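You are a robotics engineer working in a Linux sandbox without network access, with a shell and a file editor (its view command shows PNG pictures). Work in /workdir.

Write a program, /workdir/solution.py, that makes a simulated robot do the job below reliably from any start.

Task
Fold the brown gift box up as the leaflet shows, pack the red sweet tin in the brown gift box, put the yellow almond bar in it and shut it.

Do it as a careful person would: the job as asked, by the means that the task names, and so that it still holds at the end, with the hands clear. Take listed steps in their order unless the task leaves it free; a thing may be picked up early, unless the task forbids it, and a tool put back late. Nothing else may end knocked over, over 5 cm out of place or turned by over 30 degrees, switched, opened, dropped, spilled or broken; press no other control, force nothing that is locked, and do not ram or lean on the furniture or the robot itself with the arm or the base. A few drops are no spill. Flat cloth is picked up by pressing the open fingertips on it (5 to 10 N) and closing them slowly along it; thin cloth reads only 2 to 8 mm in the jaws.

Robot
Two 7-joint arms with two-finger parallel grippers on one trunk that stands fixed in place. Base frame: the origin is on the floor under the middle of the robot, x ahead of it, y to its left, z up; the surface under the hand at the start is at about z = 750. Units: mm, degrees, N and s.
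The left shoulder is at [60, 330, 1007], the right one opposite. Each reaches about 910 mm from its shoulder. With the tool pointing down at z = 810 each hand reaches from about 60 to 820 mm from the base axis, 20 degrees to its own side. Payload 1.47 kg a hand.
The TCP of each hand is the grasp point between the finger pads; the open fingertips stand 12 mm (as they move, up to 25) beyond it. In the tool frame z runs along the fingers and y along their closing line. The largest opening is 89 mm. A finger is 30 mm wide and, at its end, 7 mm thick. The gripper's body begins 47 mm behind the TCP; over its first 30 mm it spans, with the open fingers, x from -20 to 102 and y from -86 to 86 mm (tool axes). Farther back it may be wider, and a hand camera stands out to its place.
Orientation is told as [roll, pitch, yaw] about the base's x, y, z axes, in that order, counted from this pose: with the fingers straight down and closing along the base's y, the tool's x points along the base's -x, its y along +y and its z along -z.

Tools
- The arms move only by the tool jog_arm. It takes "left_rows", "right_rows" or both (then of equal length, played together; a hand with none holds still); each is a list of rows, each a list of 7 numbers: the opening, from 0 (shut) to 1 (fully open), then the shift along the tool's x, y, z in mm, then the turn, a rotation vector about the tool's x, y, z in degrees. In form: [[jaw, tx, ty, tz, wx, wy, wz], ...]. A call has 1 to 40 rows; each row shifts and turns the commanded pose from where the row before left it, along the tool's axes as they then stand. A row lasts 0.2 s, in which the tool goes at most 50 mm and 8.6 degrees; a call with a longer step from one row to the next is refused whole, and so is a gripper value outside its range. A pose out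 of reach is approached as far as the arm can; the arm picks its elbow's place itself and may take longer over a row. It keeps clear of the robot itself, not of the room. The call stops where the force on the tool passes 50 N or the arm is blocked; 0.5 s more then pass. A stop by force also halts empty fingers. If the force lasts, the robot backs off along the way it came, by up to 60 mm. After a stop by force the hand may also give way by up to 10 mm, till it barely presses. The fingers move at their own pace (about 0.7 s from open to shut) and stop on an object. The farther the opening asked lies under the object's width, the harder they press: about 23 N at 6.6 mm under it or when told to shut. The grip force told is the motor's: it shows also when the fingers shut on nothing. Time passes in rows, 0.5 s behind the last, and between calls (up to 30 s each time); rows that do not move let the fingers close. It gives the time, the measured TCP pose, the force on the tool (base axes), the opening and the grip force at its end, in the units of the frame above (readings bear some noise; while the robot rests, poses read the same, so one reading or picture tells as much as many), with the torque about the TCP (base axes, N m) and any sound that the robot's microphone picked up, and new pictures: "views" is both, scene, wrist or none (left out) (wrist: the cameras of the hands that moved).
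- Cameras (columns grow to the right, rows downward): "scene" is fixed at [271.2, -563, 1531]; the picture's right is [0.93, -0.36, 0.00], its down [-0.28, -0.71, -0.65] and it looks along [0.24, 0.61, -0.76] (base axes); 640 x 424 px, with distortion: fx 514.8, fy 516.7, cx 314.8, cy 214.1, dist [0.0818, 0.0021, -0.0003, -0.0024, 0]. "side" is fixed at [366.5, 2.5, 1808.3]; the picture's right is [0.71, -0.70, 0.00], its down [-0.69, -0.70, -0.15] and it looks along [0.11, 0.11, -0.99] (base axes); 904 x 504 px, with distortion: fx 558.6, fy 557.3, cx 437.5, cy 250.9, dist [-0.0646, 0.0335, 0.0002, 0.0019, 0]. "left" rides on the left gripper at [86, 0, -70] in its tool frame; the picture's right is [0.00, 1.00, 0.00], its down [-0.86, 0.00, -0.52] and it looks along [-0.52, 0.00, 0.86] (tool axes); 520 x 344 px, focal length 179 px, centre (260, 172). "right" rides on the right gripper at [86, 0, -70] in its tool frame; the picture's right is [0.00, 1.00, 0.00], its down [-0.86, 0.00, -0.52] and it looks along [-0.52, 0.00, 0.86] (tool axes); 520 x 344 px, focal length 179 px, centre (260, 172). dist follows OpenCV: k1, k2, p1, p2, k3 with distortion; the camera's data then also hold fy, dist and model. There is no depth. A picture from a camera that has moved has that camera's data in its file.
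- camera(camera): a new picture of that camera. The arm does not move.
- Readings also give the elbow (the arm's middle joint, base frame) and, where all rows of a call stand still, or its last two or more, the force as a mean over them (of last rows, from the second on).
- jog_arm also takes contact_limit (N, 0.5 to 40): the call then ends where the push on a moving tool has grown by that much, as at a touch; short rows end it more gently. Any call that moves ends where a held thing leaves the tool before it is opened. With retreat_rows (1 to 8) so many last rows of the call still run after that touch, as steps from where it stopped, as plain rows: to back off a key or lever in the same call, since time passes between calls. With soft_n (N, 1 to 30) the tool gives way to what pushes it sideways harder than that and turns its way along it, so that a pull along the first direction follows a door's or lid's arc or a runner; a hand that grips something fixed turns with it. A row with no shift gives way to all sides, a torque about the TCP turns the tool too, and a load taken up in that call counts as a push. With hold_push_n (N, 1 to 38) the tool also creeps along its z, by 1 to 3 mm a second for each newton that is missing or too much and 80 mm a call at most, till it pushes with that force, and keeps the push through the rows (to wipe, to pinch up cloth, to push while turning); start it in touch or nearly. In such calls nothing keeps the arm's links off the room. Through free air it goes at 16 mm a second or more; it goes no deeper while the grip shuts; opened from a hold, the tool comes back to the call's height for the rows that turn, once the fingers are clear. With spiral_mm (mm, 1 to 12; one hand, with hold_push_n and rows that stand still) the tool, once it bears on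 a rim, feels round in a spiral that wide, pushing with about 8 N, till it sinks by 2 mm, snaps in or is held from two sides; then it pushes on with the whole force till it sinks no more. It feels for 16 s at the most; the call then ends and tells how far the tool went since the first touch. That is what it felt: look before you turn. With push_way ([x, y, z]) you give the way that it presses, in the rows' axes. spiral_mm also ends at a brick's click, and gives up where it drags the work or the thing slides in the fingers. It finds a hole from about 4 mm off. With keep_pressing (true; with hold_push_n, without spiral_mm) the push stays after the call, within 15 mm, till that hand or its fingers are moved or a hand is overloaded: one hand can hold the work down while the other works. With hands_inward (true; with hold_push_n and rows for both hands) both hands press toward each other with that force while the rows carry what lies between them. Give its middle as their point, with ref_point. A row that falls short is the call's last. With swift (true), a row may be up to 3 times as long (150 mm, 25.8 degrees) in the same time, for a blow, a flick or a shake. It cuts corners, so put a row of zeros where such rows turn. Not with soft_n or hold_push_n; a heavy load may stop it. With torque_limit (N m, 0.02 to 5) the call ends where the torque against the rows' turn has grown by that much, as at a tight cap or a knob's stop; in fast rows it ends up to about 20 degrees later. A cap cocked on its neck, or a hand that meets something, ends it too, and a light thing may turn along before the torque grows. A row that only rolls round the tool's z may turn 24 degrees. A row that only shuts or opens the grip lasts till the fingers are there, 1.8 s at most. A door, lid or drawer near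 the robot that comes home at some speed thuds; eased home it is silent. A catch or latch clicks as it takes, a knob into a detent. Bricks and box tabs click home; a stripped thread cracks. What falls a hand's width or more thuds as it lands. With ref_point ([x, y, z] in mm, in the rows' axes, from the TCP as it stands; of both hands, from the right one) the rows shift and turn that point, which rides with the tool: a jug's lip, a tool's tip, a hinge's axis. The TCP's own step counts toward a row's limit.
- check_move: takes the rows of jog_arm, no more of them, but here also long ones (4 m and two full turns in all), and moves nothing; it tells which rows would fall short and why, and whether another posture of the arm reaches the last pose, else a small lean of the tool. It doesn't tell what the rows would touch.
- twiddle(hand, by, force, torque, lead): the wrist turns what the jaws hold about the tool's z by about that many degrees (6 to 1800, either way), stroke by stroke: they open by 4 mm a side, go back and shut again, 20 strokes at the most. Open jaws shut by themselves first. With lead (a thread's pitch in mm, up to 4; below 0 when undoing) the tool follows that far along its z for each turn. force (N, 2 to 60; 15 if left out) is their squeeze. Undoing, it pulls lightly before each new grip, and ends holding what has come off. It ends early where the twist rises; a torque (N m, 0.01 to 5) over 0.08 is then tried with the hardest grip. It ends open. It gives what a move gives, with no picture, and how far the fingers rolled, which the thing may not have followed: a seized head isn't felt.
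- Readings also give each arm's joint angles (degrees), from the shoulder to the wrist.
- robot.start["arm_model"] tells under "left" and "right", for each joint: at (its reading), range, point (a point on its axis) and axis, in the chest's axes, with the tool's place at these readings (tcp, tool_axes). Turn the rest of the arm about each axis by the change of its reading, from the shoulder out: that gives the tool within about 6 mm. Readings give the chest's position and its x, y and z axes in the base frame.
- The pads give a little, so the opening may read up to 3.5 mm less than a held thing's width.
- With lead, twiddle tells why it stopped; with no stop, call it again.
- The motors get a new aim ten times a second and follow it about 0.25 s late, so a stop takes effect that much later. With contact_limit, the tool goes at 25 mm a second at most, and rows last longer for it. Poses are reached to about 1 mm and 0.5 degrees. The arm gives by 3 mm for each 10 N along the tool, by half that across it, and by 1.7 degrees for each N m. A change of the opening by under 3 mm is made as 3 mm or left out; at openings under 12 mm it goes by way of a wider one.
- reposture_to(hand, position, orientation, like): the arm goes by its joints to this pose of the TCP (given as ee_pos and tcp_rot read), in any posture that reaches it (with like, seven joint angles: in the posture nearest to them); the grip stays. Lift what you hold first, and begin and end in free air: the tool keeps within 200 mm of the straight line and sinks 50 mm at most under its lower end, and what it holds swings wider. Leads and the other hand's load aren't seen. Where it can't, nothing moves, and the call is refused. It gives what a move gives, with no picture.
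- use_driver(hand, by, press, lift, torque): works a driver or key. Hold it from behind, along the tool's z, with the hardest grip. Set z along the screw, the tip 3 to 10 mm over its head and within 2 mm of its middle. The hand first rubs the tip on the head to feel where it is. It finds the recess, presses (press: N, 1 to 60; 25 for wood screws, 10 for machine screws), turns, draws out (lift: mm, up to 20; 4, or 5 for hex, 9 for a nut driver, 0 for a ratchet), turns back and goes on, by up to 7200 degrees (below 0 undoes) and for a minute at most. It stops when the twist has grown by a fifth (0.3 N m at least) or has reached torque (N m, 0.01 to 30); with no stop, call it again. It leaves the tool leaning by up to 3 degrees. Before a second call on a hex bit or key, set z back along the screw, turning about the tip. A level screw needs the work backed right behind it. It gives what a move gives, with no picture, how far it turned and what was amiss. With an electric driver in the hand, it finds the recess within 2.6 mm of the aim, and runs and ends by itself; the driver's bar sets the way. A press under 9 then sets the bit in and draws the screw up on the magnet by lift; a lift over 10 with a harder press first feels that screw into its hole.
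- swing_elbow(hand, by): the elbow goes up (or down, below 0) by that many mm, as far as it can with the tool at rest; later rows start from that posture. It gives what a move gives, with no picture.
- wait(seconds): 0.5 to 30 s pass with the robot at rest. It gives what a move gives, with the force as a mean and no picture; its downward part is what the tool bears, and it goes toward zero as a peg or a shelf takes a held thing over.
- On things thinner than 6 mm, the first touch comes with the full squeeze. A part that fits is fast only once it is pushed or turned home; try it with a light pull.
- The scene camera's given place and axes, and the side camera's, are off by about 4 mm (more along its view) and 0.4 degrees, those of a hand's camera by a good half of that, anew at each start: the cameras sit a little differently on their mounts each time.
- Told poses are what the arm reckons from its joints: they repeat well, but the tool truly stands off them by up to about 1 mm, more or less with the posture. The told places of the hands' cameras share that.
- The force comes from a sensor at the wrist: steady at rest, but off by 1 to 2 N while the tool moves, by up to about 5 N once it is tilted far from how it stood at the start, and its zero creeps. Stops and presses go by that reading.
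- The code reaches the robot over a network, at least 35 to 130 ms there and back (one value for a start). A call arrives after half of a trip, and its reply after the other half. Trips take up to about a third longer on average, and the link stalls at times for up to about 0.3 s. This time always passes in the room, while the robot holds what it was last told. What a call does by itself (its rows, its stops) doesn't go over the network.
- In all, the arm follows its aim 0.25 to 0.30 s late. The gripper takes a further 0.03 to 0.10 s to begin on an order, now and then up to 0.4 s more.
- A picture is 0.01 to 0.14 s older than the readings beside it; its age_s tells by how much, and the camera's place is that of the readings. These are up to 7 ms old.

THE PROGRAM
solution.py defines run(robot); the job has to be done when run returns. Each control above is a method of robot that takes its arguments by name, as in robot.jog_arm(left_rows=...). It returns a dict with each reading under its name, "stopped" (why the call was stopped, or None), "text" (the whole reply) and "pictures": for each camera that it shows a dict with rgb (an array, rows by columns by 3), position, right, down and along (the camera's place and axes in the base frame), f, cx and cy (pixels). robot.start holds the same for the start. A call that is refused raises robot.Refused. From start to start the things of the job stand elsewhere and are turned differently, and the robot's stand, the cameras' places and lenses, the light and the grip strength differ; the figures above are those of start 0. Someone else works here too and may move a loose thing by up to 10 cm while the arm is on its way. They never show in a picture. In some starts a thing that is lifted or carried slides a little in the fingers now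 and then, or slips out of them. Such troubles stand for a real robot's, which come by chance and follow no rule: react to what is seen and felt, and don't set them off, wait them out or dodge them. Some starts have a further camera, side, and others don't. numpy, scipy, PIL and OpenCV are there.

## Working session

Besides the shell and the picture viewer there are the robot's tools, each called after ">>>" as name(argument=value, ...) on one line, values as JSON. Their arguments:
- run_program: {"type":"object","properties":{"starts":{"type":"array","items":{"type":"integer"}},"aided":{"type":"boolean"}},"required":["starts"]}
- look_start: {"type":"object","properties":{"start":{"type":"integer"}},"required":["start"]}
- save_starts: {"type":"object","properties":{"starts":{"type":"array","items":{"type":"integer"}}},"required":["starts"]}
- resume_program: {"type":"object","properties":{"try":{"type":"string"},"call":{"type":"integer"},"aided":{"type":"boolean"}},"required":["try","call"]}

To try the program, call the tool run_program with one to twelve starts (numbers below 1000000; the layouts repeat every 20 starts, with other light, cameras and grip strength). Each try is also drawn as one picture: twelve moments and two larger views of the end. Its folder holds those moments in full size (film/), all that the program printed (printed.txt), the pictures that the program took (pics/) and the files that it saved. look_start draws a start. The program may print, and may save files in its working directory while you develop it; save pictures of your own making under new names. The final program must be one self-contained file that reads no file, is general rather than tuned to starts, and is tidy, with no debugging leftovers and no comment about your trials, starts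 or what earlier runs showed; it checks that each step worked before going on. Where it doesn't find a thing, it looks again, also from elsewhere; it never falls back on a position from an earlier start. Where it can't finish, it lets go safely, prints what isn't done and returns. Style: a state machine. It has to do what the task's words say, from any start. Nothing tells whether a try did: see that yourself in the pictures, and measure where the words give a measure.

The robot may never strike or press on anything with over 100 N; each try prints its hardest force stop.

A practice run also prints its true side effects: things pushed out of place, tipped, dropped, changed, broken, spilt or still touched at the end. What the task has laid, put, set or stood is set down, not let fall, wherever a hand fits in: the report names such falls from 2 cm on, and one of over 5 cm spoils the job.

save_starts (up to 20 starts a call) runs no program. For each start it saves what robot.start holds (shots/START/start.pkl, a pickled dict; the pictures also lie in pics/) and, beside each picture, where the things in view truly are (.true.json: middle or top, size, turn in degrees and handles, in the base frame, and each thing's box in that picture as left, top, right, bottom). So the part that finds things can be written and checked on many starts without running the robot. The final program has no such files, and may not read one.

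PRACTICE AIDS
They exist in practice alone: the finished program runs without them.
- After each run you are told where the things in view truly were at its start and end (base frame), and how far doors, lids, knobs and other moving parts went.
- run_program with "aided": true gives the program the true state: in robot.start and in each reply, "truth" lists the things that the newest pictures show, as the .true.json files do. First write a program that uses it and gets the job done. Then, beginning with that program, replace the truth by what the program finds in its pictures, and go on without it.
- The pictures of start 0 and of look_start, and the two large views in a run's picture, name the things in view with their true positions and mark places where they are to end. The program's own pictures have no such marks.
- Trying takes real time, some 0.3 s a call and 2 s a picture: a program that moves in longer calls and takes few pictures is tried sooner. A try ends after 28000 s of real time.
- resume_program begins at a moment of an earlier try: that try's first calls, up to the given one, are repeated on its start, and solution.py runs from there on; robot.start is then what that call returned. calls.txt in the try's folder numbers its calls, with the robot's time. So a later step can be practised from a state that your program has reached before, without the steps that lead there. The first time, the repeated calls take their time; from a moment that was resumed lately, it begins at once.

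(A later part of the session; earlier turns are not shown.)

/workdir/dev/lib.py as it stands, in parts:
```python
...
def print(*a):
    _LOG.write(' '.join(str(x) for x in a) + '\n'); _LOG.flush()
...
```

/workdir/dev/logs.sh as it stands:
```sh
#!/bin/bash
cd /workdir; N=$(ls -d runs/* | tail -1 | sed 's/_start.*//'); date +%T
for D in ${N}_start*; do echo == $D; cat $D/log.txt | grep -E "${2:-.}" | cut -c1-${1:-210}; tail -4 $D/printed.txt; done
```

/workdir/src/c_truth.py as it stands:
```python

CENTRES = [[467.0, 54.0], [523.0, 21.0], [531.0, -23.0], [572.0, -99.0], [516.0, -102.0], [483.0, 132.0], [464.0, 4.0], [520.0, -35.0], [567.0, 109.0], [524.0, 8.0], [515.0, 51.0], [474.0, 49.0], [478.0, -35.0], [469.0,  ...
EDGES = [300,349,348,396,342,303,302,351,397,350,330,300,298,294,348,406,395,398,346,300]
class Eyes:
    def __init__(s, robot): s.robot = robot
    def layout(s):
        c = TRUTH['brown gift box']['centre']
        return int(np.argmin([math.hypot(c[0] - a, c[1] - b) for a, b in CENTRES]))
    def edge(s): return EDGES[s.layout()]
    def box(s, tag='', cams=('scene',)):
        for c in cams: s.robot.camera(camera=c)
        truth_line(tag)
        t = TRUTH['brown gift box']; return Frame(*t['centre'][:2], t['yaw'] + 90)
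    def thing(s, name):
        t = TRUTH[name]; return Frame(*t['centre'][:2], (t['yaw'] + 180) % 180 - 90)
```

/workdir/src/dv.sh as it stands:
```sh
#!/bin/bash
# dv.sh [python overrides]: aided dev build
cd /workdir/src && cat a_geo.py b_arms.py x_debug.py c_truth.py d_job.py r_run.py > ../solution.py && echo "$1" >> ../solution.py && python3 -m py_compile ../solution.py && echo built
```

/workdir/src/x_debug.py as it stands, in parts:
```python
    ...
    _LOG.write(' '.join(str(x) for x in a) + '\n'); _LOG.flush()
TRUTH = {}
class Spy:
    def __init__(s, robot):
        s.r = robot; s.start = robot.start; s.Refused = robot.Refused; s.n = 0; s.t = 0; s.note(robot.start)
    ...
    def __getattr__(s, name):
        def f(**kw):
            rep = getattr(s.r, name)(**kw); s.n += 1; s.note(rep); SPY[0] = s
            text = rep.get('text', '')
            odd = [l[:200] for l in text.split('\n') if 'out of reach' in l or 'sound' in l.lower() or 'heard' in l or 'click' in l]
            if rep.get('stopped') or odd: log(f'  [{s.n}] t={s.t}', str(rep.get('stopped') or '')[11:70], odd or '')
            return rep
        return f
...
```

>>> resume_program(try="033_start12", call=136, aided=true)

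```text
start 12: the program ran to its end; ended at 270 s after 29 calls; force stops 0; side effects: none; picture: runs/034_start12/film.png
truly, at the start (base frame, mm): brown gift box middle [478.0, -35.0, 751.0], turned -97.0 degrees; red sweet tin middle [501.0, 258.0, 760.0], turned -86.0 degrees; brown gift box inside top [482.0, -36.0, 753.0], turned -97.0 degrees; yellow almond bar middle [500.0, -360.0, 759.0], turned -90.0 degrees; brown gift box right wall top middle [458.0, -199.0, 751.0], turned to 0.0 degrees (shut 90.0, open 0.0); brown gift box right outer wall middle [462.0, -164.0, 751.0], turned to 0.0 degrees (shut 90.0, open 0.0); brown gift box right inner wall middle [454.0, -233.0, 751.0], turned to 0.0 degrees (shut 90.0, open 0.0); brown gift box right front ear middle [370.0, -147.0, 751.0], turned to -0.0 degrees (shut 90.0, open 0.0); brown gift box right back ear middle [557.0, -169.0, 751.0], turned to 0.0 degrees (shut 90.0, open 0.0); brown gift box left front ear middle [398.0, 99.0, 751.0], turned to -0.0 degrees (shut 90.0, open 0.0); brown gift box front wall middle [383.0, -24.0, 751.0], turned to 0.0 degrees (shut 90.0, open 0.0); brown gift box left wall top middle [497.0, 129.0, 751.0], turned to 0.0 degrees (shut 90.0, open 0.0); brown gift box left outer wall middle [493.0, 94.0, 751.0], turned to 0.0 degrees (shut 90.0, open 0.0); brown gift box left inner wall middle [501.0, 163.0, 751.0], turned to 0.0 degrees (shut 90.0, open 0.0); brown gift box back wall middle [573.0, -46.0, 751.0], turned to -0.0 degrees (shut 90.0, open 0.0); brown gift box right lid wing middle [654.0, -167.0, 751.0], turned to 0.0 degrees (shut 90.0, open 0.0)
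truly, at the end (base frame, mm): brown gift box middle [397.0, -40.0, 751.0], turned -92.0 degrees; red sweet tin middle [504.0, 271.0, 760.0], turned -84.0 degrees; brown gift box inside top [401.0, -40.0, 753.0], turned -92.0 degrees; yellow almond bar middle [509.0, -360.0, 759.0], turned -89.0 degrees; brown gift box right wall top middle [393.0, -135.0, 815.0], turned to 84.8 degrees (shut 90.0, open 0.0); brown gift box right lid wing middle [435.0, -123.0, 878.0], turned to 103.4 degrees (shut 90.0, open 0.0); brown gift box right front ear middle [358.0, -133.0, 782.0], turned to 89.6 degrees (shut 90.0, open 0.0); brown gift box right outer wall middle [393.0, -138.0, 783.0], turned to 89.6 degrees (shut 90.0, open 0.0); brown gift box right inner wall middle [393.0, -131.0, 784.0], turned to 94.5 degrees (shut 90.0, open 0.0); brown gift box front wall middle [332.0, -37.0, 783.0], turned to 89.4 degrees (shut 90.0, open 0.0); brown gift box tuck flap middle [437.0, -41.0, 953.0], turned to 61.5 degrees (shut 90.0, open 0.0); brown gift box lid middle [461.0, -42.0, 877.0], turned to -0.6 degrees (shut 90.0, open 0.0); brown gift box left lid wing middle [441.0, 41.0, 878.0], turned to 102.8 degrees (shut 90.0, open 0.0); brown gift box left wall top middle [400.0, 55.0, 814.0], turned to 91.8 degrees (shut 90.0, open 0.0); brown gift box back wall middle [461.0, -42.0, 783.0], turned to 90.0 degrees (shut 90.0, open 0.0); brown gift box left outer wall middle [400.0, 59.0, 783.0], turned to 89.6 degrees (shut 90.0, open 0.0)
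truly, parts that move: brown gift box right wall top turns from 90 (shut) to 0 (open) degrees: 0 at the start, 0 to 84.9 on the way, 84.8 at the end; brown gift box right outer wall turns from 90 (shut) to 0 (open) degrees: 0 at the start, 0 to 90.4 on the way, 89.6 at the end; brown gift box right inner wall turns from 90 (shut) to 0 (open) degrees: 0 at the start, 0 to 111.7 on the way, 94.5 at the end; brown gift box right front ear turns from 90 (shut) to 0 (open) degrees: -0 at the start, -0 to 90.1 on the way, 89.6 at the end; brown gift box right back ear turns from 90 (shut) to 0 (open) degrees: 0 at the start, 0 to 90.2 on the way, 89.6 at the end; brown gift box left front ear turns from 90 (shut) to 0 (open) degrees: -0 at the start, -0 to 90.1 on the way, 89.6 at the end; brown gift box front wall turns from 90 (shut) to 0 (open) degrees: 0 at the start, 0 to 89.7 on the way, 89.4 at the end; brown gift box left wall top turns from 90 (shut) to 0 (open) degrees: 0 at the start, 0 to 99.2 on the way, 91.8 at the end
```

```bash
cd /workdir; dev/logs.sh 220; ls runs/034_start12/pics | tail -20
```

```text
23:49:21
== runs/034_start12
  ANG resumed n=3 t=229.2 Lbear=90 Lfear=90 Linner=88 Lwing=103 Louter=90 Ltop=92 Rbear=90 Rfear=90 Rinner=94 Rwing=104 Rtop=85 tuck=62 [396, -36, 751] -2.0 0
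-- 13 pack("red sweet tin", 1, 56, (8, 16))
  [6] grasp l err=[ 1.7 -6.7 11.1] F=[ 0.4 -7.3 24.2] w=67.6
  [7] t=235.7 row 2 (left hand): the held thing left the tool; the comman 
  [10] t=242.1 row 1 (left hand): the force on the tool changed by as much 
  [10] placed l err=[0. 0. 0.] F=[0.5 0.1 0.3] w=0.0
  ANG packed n=16 t=249.8 back=90? front=89 Lbear=90 Lfear=90 Linner=88 Lwing=103 Louter=90 Ltop=92 Rbear=90? Rfear=90 Rinner=94 Rwing=103 Rtop=85 tuck=62 [397, -40, 751] -2.0 0
    [504.0, 271.0, 760.0] -84.0 [ 97.2 310.6  10. ]
-- 14 pack("yellow almond bar", -1, 44, (2, 23))
  [19] t=256.7 row 1 (right hand): the held thing left the tool; the comma 
  [19] grasp r err=[0. 0. 0.] F=[-1.1 -0.2  1.5] w=0.0
  [20] t=257.8 row 3 (right hand): the held thing left the tool; the comma 
  [23] placed r err=[-0.4  0.5 -0.2] F=[-0.3 -0.2 -0.1] w=0.0
  [26] t=269.5  ['right hand out of reach, approached as far as the arm can: row 3 (row 3: joint 1, 7 at its end (1 is at the shoulder); short by 68.0 mm and 5.0 degrees)']
TROUBLE a pose was out of reach
  ANG end n=29 t=269.5 back=90 front=89 Lbear=90? Lfear=90 Linner=88? Lwing=103 Louter=90 Ltop=92 Rbear=90? Rfear=90 Rinner=94 Rwing=103 Router=90 Rtop=85 tuck=62 [397, -40, 751] -2.0 0
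169_right.json
169_right.png
170_scene.json
170_scene.png
171_left.json
171_left.png
172_right.json
172_right.png
186_scene.json
186_scene.png
198_scene.json
198_scene.png
199_left.json
199_left.png
200_right.json
200_right.png
```

View /workdir/runs/034_start12/film.png

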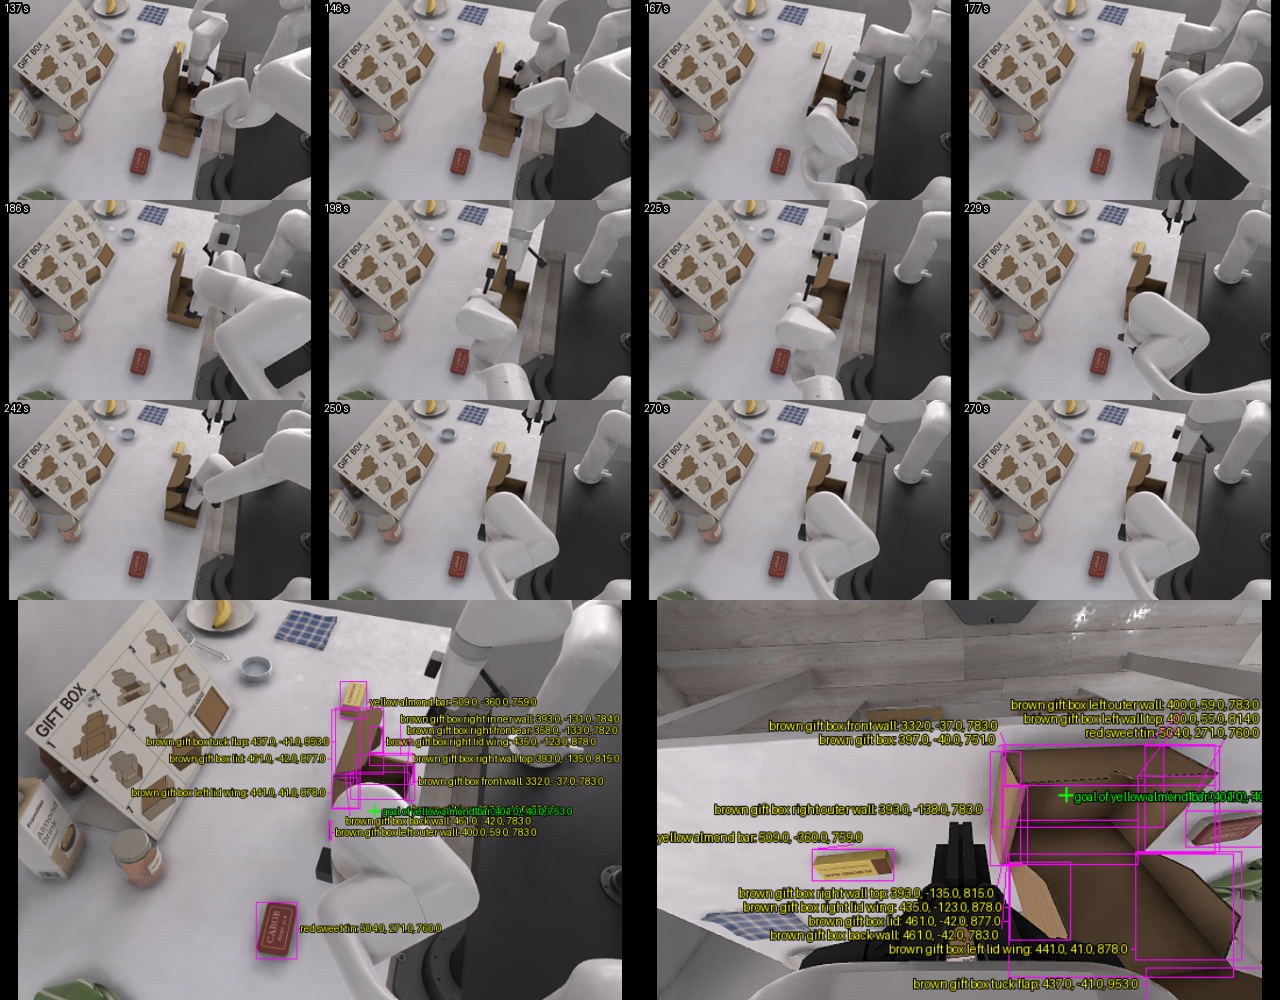

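```bash
cd /workdir/src; python3 - <<'E'
import re
s=open('c_truth.py').read()
s=s.replace("(t['yaw'] + 180) % 180 - 90","t['yaw']")
open('c_truth.py','w').write(s)
s=open('x_debug.py').read()
s=s.replace("            text = rep.get('text', '')\n","            text = rep.get('text', '')\n            if 'left_joint angles' in rep: _J.write(f\"{s.n} {name} t={s.t} L {np.round(rep['left_joint angles']).astype(int)} {np.round(rep['left_ee_pos'])} R {np.round(rep['right_joint angles']).astype(int)} {np.round(rep['right_ee_pos'])}\\n\"); _J.flush()\n")
s=s.replace("TRUTH = {}\n","TRUTH = {}\n_J = open('joints.txt', 'w')\n",1)
open('x_debug.py','w').write(s)
E
cat mock.py; python3 - <<'E'
import pickle
d=pickle.load(open('/workdir/shots/12/start.pkl','rb'))
for h in ('left','right'):
    print(h,[ (j['range']) for j in d['arm_model'][h]['joints']] if 'joints' in d['arm_model'][h] else d['arm_model'][h])
E
./dv.sh "FIRST=13;LAST=15;RESUME_SIDE=1;RESUME={'left':(90,44),'right':(90,44)}"
```

```text
"""offline clearance + reach check of solution.py: python3 mock.py layout [limit] [regex]"""
import sys, os, json, re, inspect, numpy as np, cv2
os.chdir('/tmp'); sys.path.insert(0, '/workdir')
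import solution as S
from scipy.spatial.transform import Rotation
def boxes(op):
    t = S.finger_reach(op); o = op / 2; B = []
    for s in (1, -1):
        for d in range(0, 60, 6):
            y1 = o + 7 + .55 * (d + 3); y0 = o if d < 45 else min(o, 12)
            B.append(('fing', (-16, min(s * y0, s * y1), t - d - 6), (16, max(s * y0, s * y1), t - d)))
    w = max(52, o + 42)
    B += [('link', (-20, -w, -62), (20, w, t - 58)), ('body', (-30, -50, -100), (30, 50, -47)), ('body', (-37, -50, -152), (37, 50, -100)), ('bbox', (-56, -19, -120), (-30, 19, -82)), ('cam', (76, -13, -98), (108, 13, -66)),
          ('strut', (37, -7, -128), (60, 7, -105)), ('strut', (58, -7, -112), (80, 7, -88)), ('wrist', (-38, -38, -280), (38, 38, -152)), ('wrist', (-50, -50, -370), (50, 50, -280))]
    return [b[0] for b in B], np.array([b[1] for b in B], float), np.array([b[2] for b in B], float)
def corners(lo, hi):
    g = np.array([[a, b, c] for a in (0, .5, 1) for b in (0, .5, 1) for c in (0, .5, 1)])
    return (lo[:, None] + g[None] * (hi - lo)[:, None]).reshape(-1, 3)
def sdf(P, lo, hi):
    q = np.abs(P[:, None] - (lo + hi)[None] / 2) - (hi - lo)[None] / 2
    return np.linalg.norm(np.maximum(q, 0), axis=2) + np.minimum(q.max(2), 0)
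def samples(poly):
    pts = []
    for a, b in zip(poly, np.roll(poly, -1, 0)):
        n = int(np.linalg.norm(b - a) / 5) + 1; pts.append(a + (b - a) * np.arange(n)[:, None] / n)
    e = np.vstack(pts); c = poly.mean(0)
    return np.vstack([e] + [c + (e[::2] - c) * k for k in (.85, .65, .45, .25)])
class Mock:
    class Refused(Exception): pass
    def __init__(s, n, limit):
        s.T = {t['name']: t for t in json.load(open(f'/workdir/shots/{n}/pics/000_scene.true.json'))['things']}
        for c in ('left', 'right', 'side'):
            f = f'/workdir/shots/{n}/pics/000_{c}.true.json'
            if os.path.exists(f): s.T.update({t['name']: t for t in json.load(open(f))['things']})
        s.n = n; s.limit = limit; s.t = 0; s.cache = None; s.out = []
        s.p = {h: np.array([400., 220 * v, 1080]) for h, v in S.SIDE.items()}; s.R = {h: np.diag([-1., 1, -1]) for h in S.SIDE}; s.op = {h: 88.8 for h in S.SIDE}
        s.start = s.reply()
    def reply(s):
        r = {'stopped': None, 'text': '', 'clock': round(s.t, 1), 'truth': [t for k, t in s.T.items() if 'now' not in t], 'pictures': {}}
        for h in S.SIDE:
            r.update({h + '_ee_pos': s.p[h], h + '_tcp_rot': Rotation.from_matrix(s.R[h] @ np.diag([-1., 1, -1])).as_euler('xyz', degrees=True), h + '_force': [0, 0, 0], h + '_gripper_width': s.op[h], h + '_joint angles': [0] * 6 + [-100]})
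        return r
    def camera(s, camera): return s.reply()
    def wait(s, seconds): s.t += seconds; return s.reply()
    def world(s):
        job = s.job; key = (str(job.angles), tuple(job.box.origin))
        if s.cache is None or s.cache[0] != key:
            P, N = [], []
            for k, poly in S.fold_blank(job.angles).items():
                q = samples(poly) @ job.box.toward(1).axes.T + job.box.origin; P.append(q); N += [k if isinstance(k, str) else k[0] + '+-'[k[1] < 0]] * len(q)
            for name, (l, w, hgt) in (('red sweet tin', (92, 56, 20)), ('yellow almond bar', (110, 44, 18))):
                t = s.T[name]; F = S.Frame(*t['centre'][:2], t['yaw'])
                q = samples(np.array([F.point(a * l / 2, b * w / 2, hgt - 1.5) for a, b in ((1, 1), (1, -1), (-1, -1), (-1, 1))])); P.append(q); N += [name[-3:]] * len(q)
            s.cache = key, np.vstack(P), np.array(N)
        return s.cache[1:]
    def jog_arm(s, **kw):
        st = [f for f in inspect.stack() if f.filename.endswith('solution.py')]
        fr = [f for f in st if type(f.frame.f_locals.get('self')).__name__ == 'Job']; s.job = fr[0].frame.f_locals['self']
        where = f'{fr[-1].function}:{fr[0].lineno}' + ('F' if kw.get('swift') else '')
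        if fr[0].function == 'bear_down': s.p[fr[0].frame.f_locals['side'].hand][2] -= 2
        rows = {h: kw[h + '_rows'] for h in S.SIDE if h + '_rows' in kw}; worst = {}
        def see(key, d, i):
            if d < worst.get(key, (1e9,))[0]: worst[key] = (d, i)
        n = len(next(iter(rows.values()))); s.t += .2 * n + .6
        P, N = s.world()
        for i in range(n):
            for h in rows:
                r = np.array(rows[h][i]); assert np.linalg.norm(r[1:4]) <= (150 if kw.get('swift') else 50) and np.linalg.norm(r[4:]) <= (25.8 if kw.get('swift') else 8.6), (where, r)
            steps = {h: (s.R[h] @ np.array(rows[h][i][1:4]), Rotation.from_rotvec(np.array(rows[h][i][4:]) / 2, degrees=True).as_matrix()) for h in rows}
            for half in (0, 1):
                for h in rows: s.p[h] = s.p[h] + steps[h][0] / 2; s.R[h] = s.R[h] @ steps[h][1]; s.op[h] = rows[h][i][0] * 88.8
                G = {h: boxes(s.op[h]) for h in S.SIDE}
                for h in rows:
                    names, lo, hi = G[h]; R, p = s.R[h], s.p[h]
                    W = p - 326 * R[:, 2] - np.array([60, 330 * S.SIDE[h], 1007]); ax = W @ R[:, 2]; rad = np.sqrt(W @ W - ax * ax)
                    see((h[0], 'reach', ''), 640 - np.hypot(ax, rad - 76), i)
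                    C = corners(lo, hi) @ R.T + p; on = C[:, 0] > S.EDGES[s.n]
                    if on.any(): k = np.argmin(np.where(on, C[:, 2], 1e9)); see((h[0], names[k // 27], 'table'), C[k, 2] - 750, i)
                    if FAST: continue
                    Q = (P - p) @ R; m = (np.abs(Q[:, :2]).max(1) < 125) & (Q[:, 2] < 40)
                    if m.any():
                        D = sdf(Q[m], lo, hi) - 1.5; d = D.min(1)
                        for nm in set(N[m][d < s.limit]):
                            k = np.argmin(np.where(N[m] == nm, d, 1e9)); see((h[0], names[D[k].argmin()], nm), d[k], i)
                    o = 'left' if h == 'right' else 'right'; D = sdf((C - s.p[o]) @ s.R[o], *G[o][1:]); k = np.unravel_index(D.argmin(), D.shape)
                    see((h[0], names[k[0] // 27], 'other ' + G[o][0][k[1]]), D.min() - 15, i)
        bad = [f'{k[0]}.{k[1]}~{k[2]}:{d:.0f}@{i + 1}' for k, (d, i) in sorted(worst.items(), key=lambda e: e[1]) if d < s.limit and (not FAST or k[1] == 'reach')]
        if bad: s.out.append(f'{where} ({n}) ' + ' '.join(bad))
        if fr[0].function == 'pull_to_edge' and 'hold_push_n' in kw and n > 3 and np.abs(np.array(rows['left'])[:, 1:4]).sum() > 5:
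            b = s.T['brown gift box']; s.T['brown gift box'] = dict(b, centre=[S.EDGES[s.n] + 95, b['centre'][1], 751], yaw=-90)
        if hasattr(s.job, 'mock_box'): s.T['brown gift box'] = dict(s.T['brown gift box'], centre=[*s.job.mock_box, 751], yaw=-90)
        return s.reply()
FAST = sys.argv[1] == 'all'
for n in range(20) if FAST else [int(sys.argv[1])]:
    m = Mock(n, float(sys.argv[2]) if len(sys.argv) > 2 else 6); S.TRUTH.clear(); S.run(m)
    for l in dict.fromkeys(m.out):
        if len(sys.argv) < 4 or re.search(sys.argv[3], l): print(n, l)
print('time', round(m.t), [l for l in open('/tmp/log.txt') if 'TROUBLE' in l])
left {'at': [61.08, -23.68, -22.48, 118.99, -8.91, 83.15, -138.54], 'range': [[-175.0, 175.0], [-116.0, 118.0], [-175.0, 175.0], [-3.0, 181.0], [-175.0, 175.0], [-95.0, 178.0], [-175.0, 175.0]], 'point': [[60.0, 330.0, 0.0], [60.0, 330.0, 0.0], [3.1, 433.0, 268.3], [42.2, 403.8, 287.8], [312.0, 181.9, 323.0], [312.0, 181.9, 323.0], [369.1, 131.7, 226.0]], 'axis': [[0.0, 0.0, -1.0], [0.8753, 0.4836, 0.0], [0.1942, -0.3515, -0.9158], [0.6394, 0.7534, -0.1536], [-0.7448, 0.6565, 0.1193], [0.6612, 0.7502, 0.0002], [-0.0001, -0.0002, 1.0]], 'slides': [False, False, False, False, False, False, False], 'tcp': [369.1, 131.7, 76.2], 'tool_axes': [[-1.0, -0.0011, -0.0001], [-0.0011, 1.0, 0.0002], [0.0001, 0.0002, -1.0]]}
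right {'at': [82.46, -28.94, -48.49, 119.47, -21.56, 81.28, -138.76], 'range': [[-175.0, 175.0], [-116.0, 118.0], [-175.0, 175.0], [-3.0, 181.0], [-175.0, 175.0], [-95.0, 178.0], [-175.0, 175.0]], 'point': [[60.0, -330.0, 0.0], [60.0, -330.0, 0.0], [41.4, -470.6, 256.4], [84.4, -445.5, 273.2], [366.0, -236.8, 292.7], [366.0, -236.8, 292.7], [423.3, -186.7, 195.7]], 'axis': [[0.0, 0.0, 1.0], [-0.9914, 0.1312, 0.0], [-0.0635, -0.4798, 0.8751], [-0.571, 0.7366, 0.3624], [0.7438, 0.651, -0.1513], [-0.6587, 0.7524, -0.0009], [0.0008, -0.0005, -1.0]], 'slides': [False, False, False, False, False, False, False], 'tcp': [423.4, -186.8, 45.9], 'tool_axes': [[-1.0, 0.0007, -0.0008], [0.0007, 1.0, -0.0005], [0.0008, -0.0005, -1.0]]}
built
```

>>> resume_program(try="033_start12", call=136, aided=true)

```text
start 12: the program ran to its end; ended at 301 s after 61 calls; force stops 0; side effects: none; picture: runs/035_start12/film.png
truly, at the start (base frame, mm): brown gift box middle [478.0, -35.0, 751.0], turned -97.0 degrees; red sweet tin middle [501.0, 258.0, 760.0], turned -86.0 degrees; brown gift box inside top [482.0, -36.0, 753.0], turned -97.0 degrees; yellow almond bar middle [500.0, -360.0, 759.0], turned -90.0 degrees; brown gift box right wall top middle [458.0, -199.0, 751.0], turned to 0.0 degrees (shut 90.0, open 0.0); brown gift box right outer wall middle [462.0, -164.0, 751.0], turned to 0.0 degrees (shut 90.0, open 0.0); brown gift box right inner wall middle [454.0, -233.0, 751.0], turned to 0.0 degrees (shut 90.0, open 0.0); brown gift box right front ear middle [370.0, -147.0, 751.0], turned to -0.0 degrees (shut 90.0, open 0.0); brown gift box right back ear middle [557.0, -169.0, 751.0], turned to 0.0 degrees (shut 90.0, open 0.0); brown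 gift box left front ear middle [398.0, 99.0, 751.0], turned to -0.0 degrees (shut 90.0, open 0.0); brown gift box front wall middle [383.0, -24.0, 751.0], turned to 0.0 degrees (shut 90.0, open 0.0); brown gift box left wall top middle [497.0, 129.0, 751.0], turned to 0.0 degrees (shut 90.0, open 0.0); brown gift box left outer wall middle [493.0, 94.0, 751.0], turned to 0.0 degrees (shut 90.0, open 0.0); brown gift box left inner wall middle [501.0, 163.0, 751.0], turned to 0.0 degrees (shut 90.0, open 0.0); brown gift box back wall middle [573.0, -46.0, 751.0], turned to -0.0 degrees (shut 90.0, open 0.0); brown gift box right lid wing middle [654.0, -167.0, 751.0], turned to 0.0 degrees (shut 90.0, open 0.0)
truly, at the end (base frame, mm): brown gift box middle [390.0, -19.0, 751.0], turned -93.0 degrees; red sweet tin middle [401.0, 25.0, 763.0], turned 174.0 degrees; brown gift box inside top [394.0, -20.0, 753.0], turned -93.0 degrees; yellow almond bar middle [392.0, -42.0, 762.0], turned -2.0 degrees; brown gift box left wall top middle [395.0, 76.0, 814.0], turned to 91.8 degrees (shut 90.0, open 0.0); brown gift box lid middle [390.0, -19.0, 812.0], turned to 90.9 degrees (shut 90.0, open 0.0); brown gift box left outer wall middle [395.0, 79.0, 783.0], turned to 89.6 degrees (shut 90.0, open 0.0); brown gift box left inner wall middle [395.0, 72.0, 783.0], turned to 87.5 degrees (shut 90.0, open 0.0); brown gift box left lid wing middle [394.0, 63.0, 789.0], turned to 101.5 degrees (shut 90.0, open 0.0); brown gift box front wall middle [326.0, -16.0, 783.0], turned to 89.2 degrees (shut 90.0, open 0.0); brown gift box tuck flap middle [329.0, -16.0, 782.0], turned to 88.7 degrees (shut 90.0, open 0.0); brown gift box right wall top middle [385.0, -114.0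, 815.0], turned to 84.8 degrees (shut 90.0, open 0.0); brown gift box right lid wing middle [386.0, -101.0, 789.0], turned to 103.2 degrees (shut 90.0, open 0.0); brown gift box right inner wall middle [386.0, -111.0, 784.0], turned to 94.5 degrees (shut 90.0, open 0.0); brown gift box right outer wall middle [385.0, -118.0, 783.0], turned to 89.6 degrees (shut 90.0, open 0.0); brown gift box back wall middle [453.0, -23.0, 783.0], turned to 91.2 degrees (shut 90.0, open 0.0)
truly, parts that move: brown gift box right wall top turns from 90 (shut) to 0 (open) degrees: 0 at the start, 0 to 84.8 on the way, 84.8 at the end; brown gift box right outer wall turns from 90 (shut) to 0 (open) degrees: 0 at the start, 0 to 89.6 on the way, 89.6 at the end; brown gift box right inner wall turns from 90 (shut) to 0 (open) degrees: 0 at the start, 0 to 94.5 on the way, 94.5 at the end; brown gift box right front ear turns from 90 (shut) to 0 (open) degrees: -0 at the start, -0 to 89.6 on the way, 89.6 at the end; brown gift box right back ear turns from 90 (shut) to 0 (open) degrees: 0 at the start, 0 to 0 on the way, 0 at the end; brown gift box left front ear turns from 90 (shut) to 0 (open) degrees: -0 at the start, -0 to -0 on the way, -0 at the end; brown gift box front wall turns from 90 (shut) to 0 (open) degrees: 0 at the start, 0 to 89.4 on the way, 89.2 at the end; brown gift box left wall top turns from 90 (shut) to 0 (open) degrees: 0 at the start, 0 to 91.8 on the way, 91.8 at the end
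```

```bash
cd /workdir; dev/logs.sh 220; cat $(ls -d runs/* | tail -1)/joints.txt
```

```text
23:52:54
== runs/035_start12
  ANG resumed n=3 t=229.2 front=89 Linner=88 Lwing=103 Louter=90 Ltop=92 Rfear=90 Rinner=94 Rwing=104 Router=90 Rtop=85 tuck=62 [396, -36, 751] -2.0 0
-- 13 pack("red sweet tin", 1, 56, (8, 16))
  [6] grasp l err=[-0.8  0.1 -0.2] F=[0.1 0.2 0. ] w=56.1
  [9] t=242.4 row 1 (left hand): the force on the tool changed by as much 
  [9] placed l err=[0. 0. 0.] F=[-0.3  0.4  0.1] w=56.1
  ANG packed n=15 t=249.7 back=90 front=89 Linner=88 Lwing=103 Louter=90 Ltop=92 Rfear=90 Rinner=94 Rwing=103 Router=90 Rtop=85 tuck=62 [397, -33, 751] -2.0 0
    [406.0, 8.0, 763.0] 176.0 [ 8.5 44.3 13. ]
-- 14 pack("yellow almond bar", -1, 44, (2, 23))
  [18] grasp r err=[ 0.3 -0.6  0.6] F=[-0.4 -0.4  0. ] w=44.0
  [21] t=263.8 row 1 (right hand): the force on the tool changed by as muc 
  [21] placed r err=[0. 0. 0.] F=[-0.  -0.5  0.4] w=44.0
  ANG packed n=25 t=268.8 back=90 front=89 Linner=88 Lwing=103 Louter=90? Ltop=92 Rfear=90 Rinner=94 Rwing=103 Router=90 Rtop=85 tuck=62 [397, -33, 751] -2.0 0
    [398.0, -56.0, 762.0] -2.0 [ 1.8 23.  12. ]
-- 15 shut
  [29] (5, 70) r err=[ 0.  -0.1  0.3] F=[-0.3 -0.9  1.2] w=50.8
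  ANG  n=30 t=276.3 back=90 front=89 Linner=88 Lwing=103 Louter=90 Ltop=92 lid=3 Rfear=90 Rinner=94 Rwing=103 Router=90 Rtop=85 tuck=76 [397, -33, 751] -2.0 0
  [31] (15, 85) r err=[ 0.3 -0.1  0. ] F=[ 0.5 -0.6  1.8] w=45.6
  ANG  n=32 t=277.5 back=91 front=89 Linner=88 Lwing=103 Louter=90 Ltop=92 lid=12 Rfear=90 Rinner=94 Rwing=103 Router=90 Rtop=85 tuck=88 [397, -33, 751] -2.0 0
  [33] (28, 98) r err=[0.3 0.5 0.4] F=[-0.4 -0.3  2.5] w=40.3
  ANG  n=34 t=279.3 back=91? front=89 Linner=88 Lwing=103 Louter=90 Ltop=92 lid=23 Rfear=90 Rinner=94 Rwing=103 Router=90 Rtop=85 tuck=101 [397, -33, 751] -2.0 0
  [35] (42, 106) r err=[-0.2  1.   1.4] F=[-0.6 -0.7  3.6] w=38.8
  ANG  n=36 t=280.5 back=91 front=89 Linner=88 Lwing=103 Louter=90 Ltop=92 lid=39 Rfear=90 Rinner=94 Rwing=103 Router=90 Rtop=85 tuck=106 [397, -33, 751] -2.0 0
  [37] (55, 112) r err=[-0.2  1.  -0.1] F=[-1.5 -1.6  1.9] w=35.3
  ANG  n=38 t=281.8 back=91 front=89 Linner=88 Lwing=103 Louter=90 Ltop=92 lid=53 Rfear=90 Rinner=94 Rwing=103 Router=90 Rtop=85 tuck=113 [397, -33, 751] -2.0 0
  [39] (62, 114) r err=[-0.3  0.1 -0.1] F=[-2.5 -1.1  2.3] w=35.3
  ANG  n=40 t=283.0 back=91 front=89 Linner=88 Lwing=103 Louter=90 Ltop=92 lid=60 Rfear=90? Rinner=94 Rwing=103 Router=90 Rtop=85 tuck=115 [397, -33, 751] -2.0 0
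  [41] (69, 114) r err=[ 0.5  0.1 -0.3] F=[-1.9 -1.4  1.5] w=35.3
  ANG  n=42 t=284.0 back=91 front=89 Linner=88 Lwing=103 Louter=90 Ltop=92 lid=68 Rfear=90? Rinner=94 Rwing=103 Router=90 Rtop=85 tuck=115 [397, -33, 751] -2.0 0
  ANG in n=46 t=286.2 back=91 front=89 Linner=88 Lwing=103 Louter=90 Ltop=92 lid=70 Rfear=90? Rinner=94 Rwing=103 Router=90 Rtop=85 tuck=102 [397, -33, 751] -2.0 0
  [48] down r err=[0.7 0.1 0. ] F=[-0.5 -1.4  2.5] w=41.2
  ANG  n=49 t=289.6 back=91 front=89 Linner=88 Lwing=102 Louter=90 Ltop=92 lid=88 Rfear=90? Rinner=94 Rwing=103 Router=90 Rtop=85 tuck=91 [395, -21, 751] -3.0 0
  [50] pressed r err=[ 0.6 -0.   3. ] F=[1.3 0.1 6.6] w=39.1
  ANG  n=51 t=291.9 back=91 front=89 Linner=88 Lwing=102 Louter=90 Ltop=92 lid=91 Rfear=90? Rinner=94 Rwing=103 Router=90 Rtop=85 tuck=89 [395, -20, 751] -3.0 0
  [52] pressed r err=[ 0.6 -0.9  8.2] F=[ 1.4  2.1 18.3] w=41.2
  ANG  n=53 t=293.7 back=91 front=89 Linner=88 Lwing=102 Louter=90 Ltop=92 lid=91 Rfear=90? Rinner=94 Rwing=103 Router=90 Rtop=85 tuck=89 [390, -19, 751] -3.0 0
  [54] t=294.8 row 2 (right hand): the held thing left the tool; the comma 
  ANG off n=56 t=296.5 back=91 front=89 Linner=88 Lwing=102 Louter=90 Ltop=92 lid=91 Rfear=90? Rinner=94 Rwing=103 Router=90 Rtop=85 tuck=89 [390, -19, 751] -3.0 0
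  ANG shut n=58 t=300.2 back=91 front=89 Linner=88 Lwing=102 Louter=90 Ltop=92 lid=91 Rfear=90? Rinner=94 Rwing=103 Router=90 Rtop=85 tuck=89 [390, -19, 751] -3.0 0
  ANG end n=61 t=300.2 back=91 front=89 Linner=88 Lwing=102 Louter=90 Ltop=92 lid=91 Rfear=90? Rinner=94 Rwing=103 Router=90 Rtop=85 tuck=89 [390, -19, 751] -3.0 0
4 jog_arm t=231.2 L [ 74  25 -59 127  11  45 -77] [501. 242. 816.] R [ 54 -60 -51 151 -35  75 -58] [ 344. -330.  944.]
5 jog_arm t=232.2 L [ 69  30 -53 128  15  40 -79] [502. 243. 780.] R [ 54 -60 -51 151 -34  75 -58] [ 344. -330.  944.]
6 jog_arm t=234.1 L [ 69  30 -53 128  15  40 -79] [501. 243. 781.] R [ 54 -60 -51 151 -34  75 -58] [ 344. -330.  944.]
7 jog_arm t=239.8 L [ 113   10  -62  135   -6   30 -125] [377. -20. 854.] R [ 54 -60 -51 151 -34  75 -58] [ 344. -330.  944.]
8 jog_arm t=241.1 L [  99   22  -48  135   11   21 -137] [389. -19. 791.] R [ 54 -60 -51 151 -34  75 -58] [ 344. -330.  944.]
9 jog_arm t=242.4 L [  97   23  -46  135   12   19 -138] [389. -20. 783.] R [ 54 -60 -51 151 -34  75 -58] [ 344. -330.  944.]
10 jog_arm t=243.5 L [  98   23  -46  136   12   19 -138] [388. -19. 784.] R [ 54 -60 -51 151 -34  75 -58] [ 344. -330.  944.]
11 jog_arm t=244.9 L [  97   28  -43  127   14   24 -136] [392. -64. 790.] R [ 54 -60 -51 151 -34  75 -58] [ 344. -330.  944.]
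12 jog_arm t=246.4 L [  97   23  -45  134   12   21 -137] [394. -26. 790.] R [ 54 -60 -51 151 -34  75 -58] [ 344. -330.  944.]
13 jog_arm t=248.1 L [ 128    0  -70  138  -22   36 -107] [324. -35. 868.] R [ 54 -60 -51 151 -34  75 -58] [ 344. -330.  944.]
14 jog_arm t=249.7 L [  80  -64  -59  145  -44   77 -133] [376. 260. 944.] R [ 54 -60 -51 151 -34  75 -58] [ 344. -329.  944.]
16 jog_arm t=252.3 L [  80  -64  -59  145  -44   77 -133] [377. 259. 943.] R [ 119  -25 -112  130  -49   54  -50] [ 500. -343.  818.]
17 jog_arm t=254.0 L [  80  -64  -59  145  -44   77 -133] [377. 259. 943.] R [ 124  -30 -119  130  -56   52  -45] [ 500. -345.  783.]
18 jog_arm t=255.6 L [  80  -64  -59  145  -44   77 -133] [377. 259. 943.] R [ 124  -30 -119  130  -56   52  -45] [ 500. -344.  783.]
19 jog_arm t=261.1 L [  80  -64  -59  145  -44   77 -133] [377. 259. 943.] R [ 105  -11  -61  145  -37   35 -104] [372. -55. 857.]
20 jog_arm t=262.5 L [  80  -64  -59  145  -44   77 -133] [377. 259. 943.] R [ 104   11  -60  148   -6   16 -126] [382. -56. 794.]
21 jog_arm t=263.8 L [  80  -64  -59  145  -44   77 -133] [377. 259. 943.] R [ 101   13  -56  148   -3   15 -128] [382. -55. 786.]
22 jog_arm t=264.9 L [  80  -64  -59  145  -44   77 -133] [377. 259. 943.] R [ 101   13  -56  148   -3   15 -128] [382. -55. 786.]
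23 jog_arm t=266.5 L [  80  -64  -59  145  -44   77 -133] [377. 259. 943.] R [105 -23 -54 149 -45  45 -93] [320. -54. 873.]
24 jog_arm t=268.8 L [  80  -64  -59  145  -44   77 -133] [377. 259. 943.] R [  68  -72  -57  148  -46   84 -137] [ 357. -325.  944.]
26 jog_arm t=272.3 L [ 100  -84 -105  152  -61   26 -137] [380.  78. 850.] R [ 72   0 -33 113  -6  62 -47] [ 463.  -35. 1004.]
27 jog_arm t=273.2 L [ 101  -84 -108  151  -62   26 -138] [381.  79. 835.] R [ 72   0 -33 113  -6  62 -47] [ 463.  -35. 1004.]
28 jog_arm t=274.5 L [ 101  -85 -109  151  -63   25 -140] [381.  79. 831.] R [ 72   0 -33 113  -6  62 -47] [ 462.  -35. 1004.]
29 jog_arm t=276.3 L [ 100  -86 -110  151  -63   25 -140] [381.  79. 831.] R [ 72  -3 -32 120  -8  57 -43] [440. -35. 975.]
31 jog_arm t=277.5 L [ 100  -86 -110  151  -63   25 -140] [381.  79. 831.] R [ 73  -5 -30 125 -10  54 -39] [416. -34. 957.]
33 jog_arm t=279.3 L [ 100  -86 -110  151  -63   25 -140] [381.  79. 831.] R [ 73  -7 -28 131 -12  50 -36] [392. -32. 933.]
35 jog_arm t=280.5 L [ 100  -86 -110  151  -63   25 -140] [381.  79. 831.] R [ 73  -9 -25 139 -21  43 -26] [372. -31. 909.]
37 jog_arm t=281.8 L [ 100  -86 -110  151  -63   25 -140] [381.  79. 831.] R [ 73 -11 -20 148 -53  36   8] [353. -30. 884.]
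39 jog_arm t=283.0 L [ 101  -86 -110  151  -63   25 -140] [381.  79. 831.] R [ 72  -9 -15 150 -69  37  26] [346. -31. 870.]
41 jog_arm t=284.0 L [ 101  -86 -110  151  -63   25 -140] [381.  79. 831.] R [ 73  -5 -12 151 -80  42  40] [340. -31. 855.]
43 jog_arm t=286.2 L [ 101  -86 -110  151  -63   25 -140] [381.  78. 831.] R [ 74  -3 -28 137  -2  45 -40] [349. -31. 870.]
47 jog_arm t=287.6 L [  87  -87 -102  154  -54   37 -146] [382. 130. 859.] R [ 74  -3 -28 137  -2  45 -40] [349. -32. 869.]
48 jog_arm t=289.6 L [  88  -87 -102  154  -54   37 -146] [382. 130. 859.] R [ 72   6 -29 132  12  51 -54] [348. -31. 845.]
50 jog_arm t=291.9 L [  88  -87 -102  154  -54   37 -146] [382. 130. 859.] R [ 71   7 -29 132  13  50 -54] [351. -32. 839.]
52 jog_arm t=293.7 L [  88  -87 -102  154  -54   37 -146] [382. 130. 859.] R [ 71   8 -28 131  14  50 -56] [352. -30. 833.]
54 jog_arm t=294.8 L [  88  -87 -102  154  -54   37 -146] [382. 130. 859.] R [ 70   0 -28 129   8  58 -50] [348. -33. 889.]
55 jog_arm t=296.5 L [  88  -87 -102  154  -54   37 -146] [382. 130. 859.] R [ 70   1 -28 128   8  59 -50] [352. -30. 894.]
57 wait t=300.2 L [  88  -87 -102  154  -54   37 -146] [382. 130. 859.] R [ 70   1 -28 128   8  59 -50] [352. -30. 894.]
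```

View /workdir/runs/035_start12/film.png

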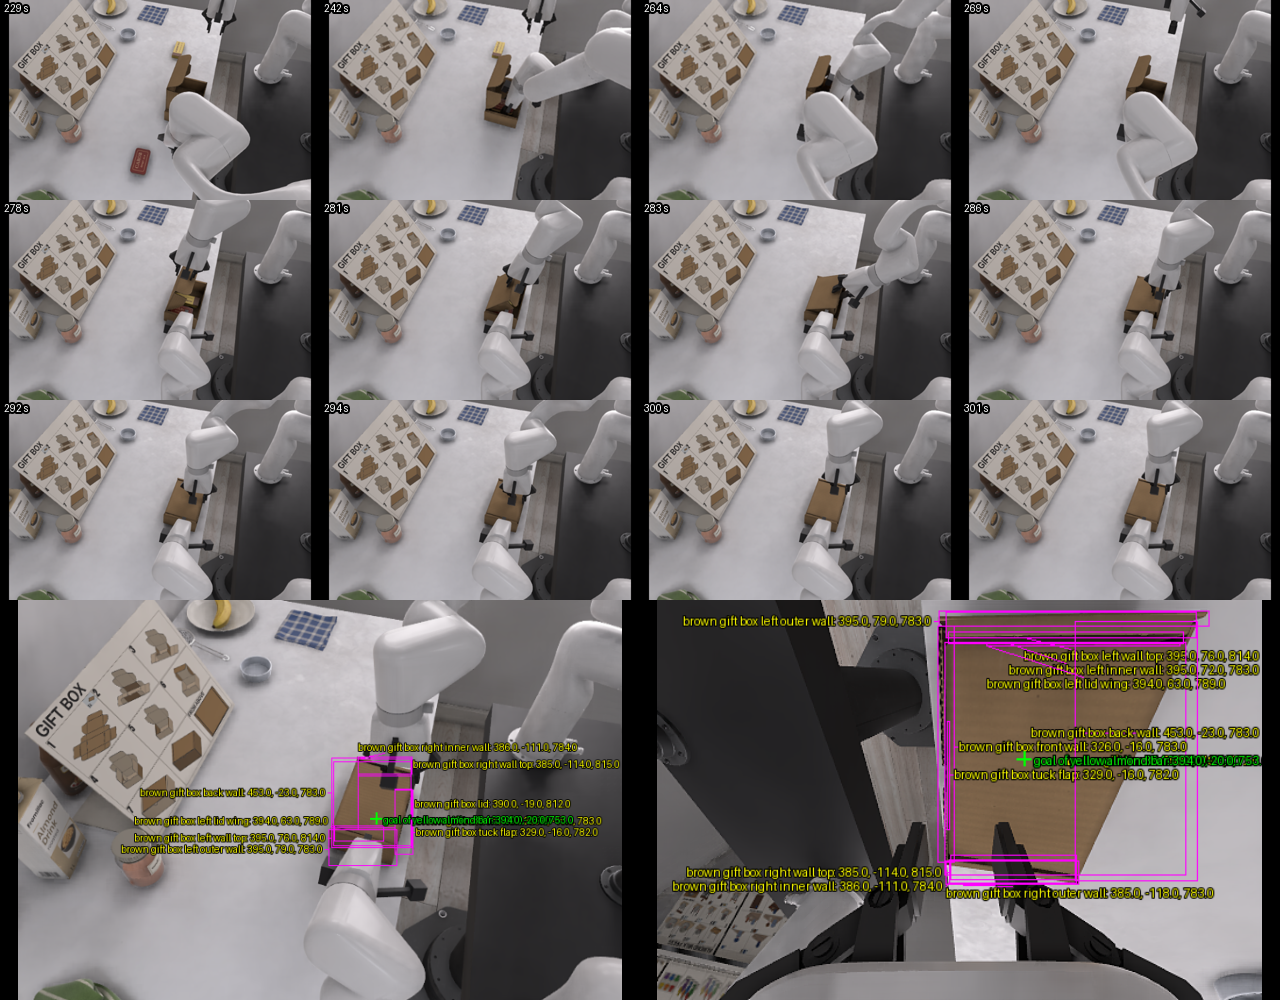

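```bash
cd /workdir; mkdir -p bak; cp -r src bak/src_035
```

```text
(no output)
```

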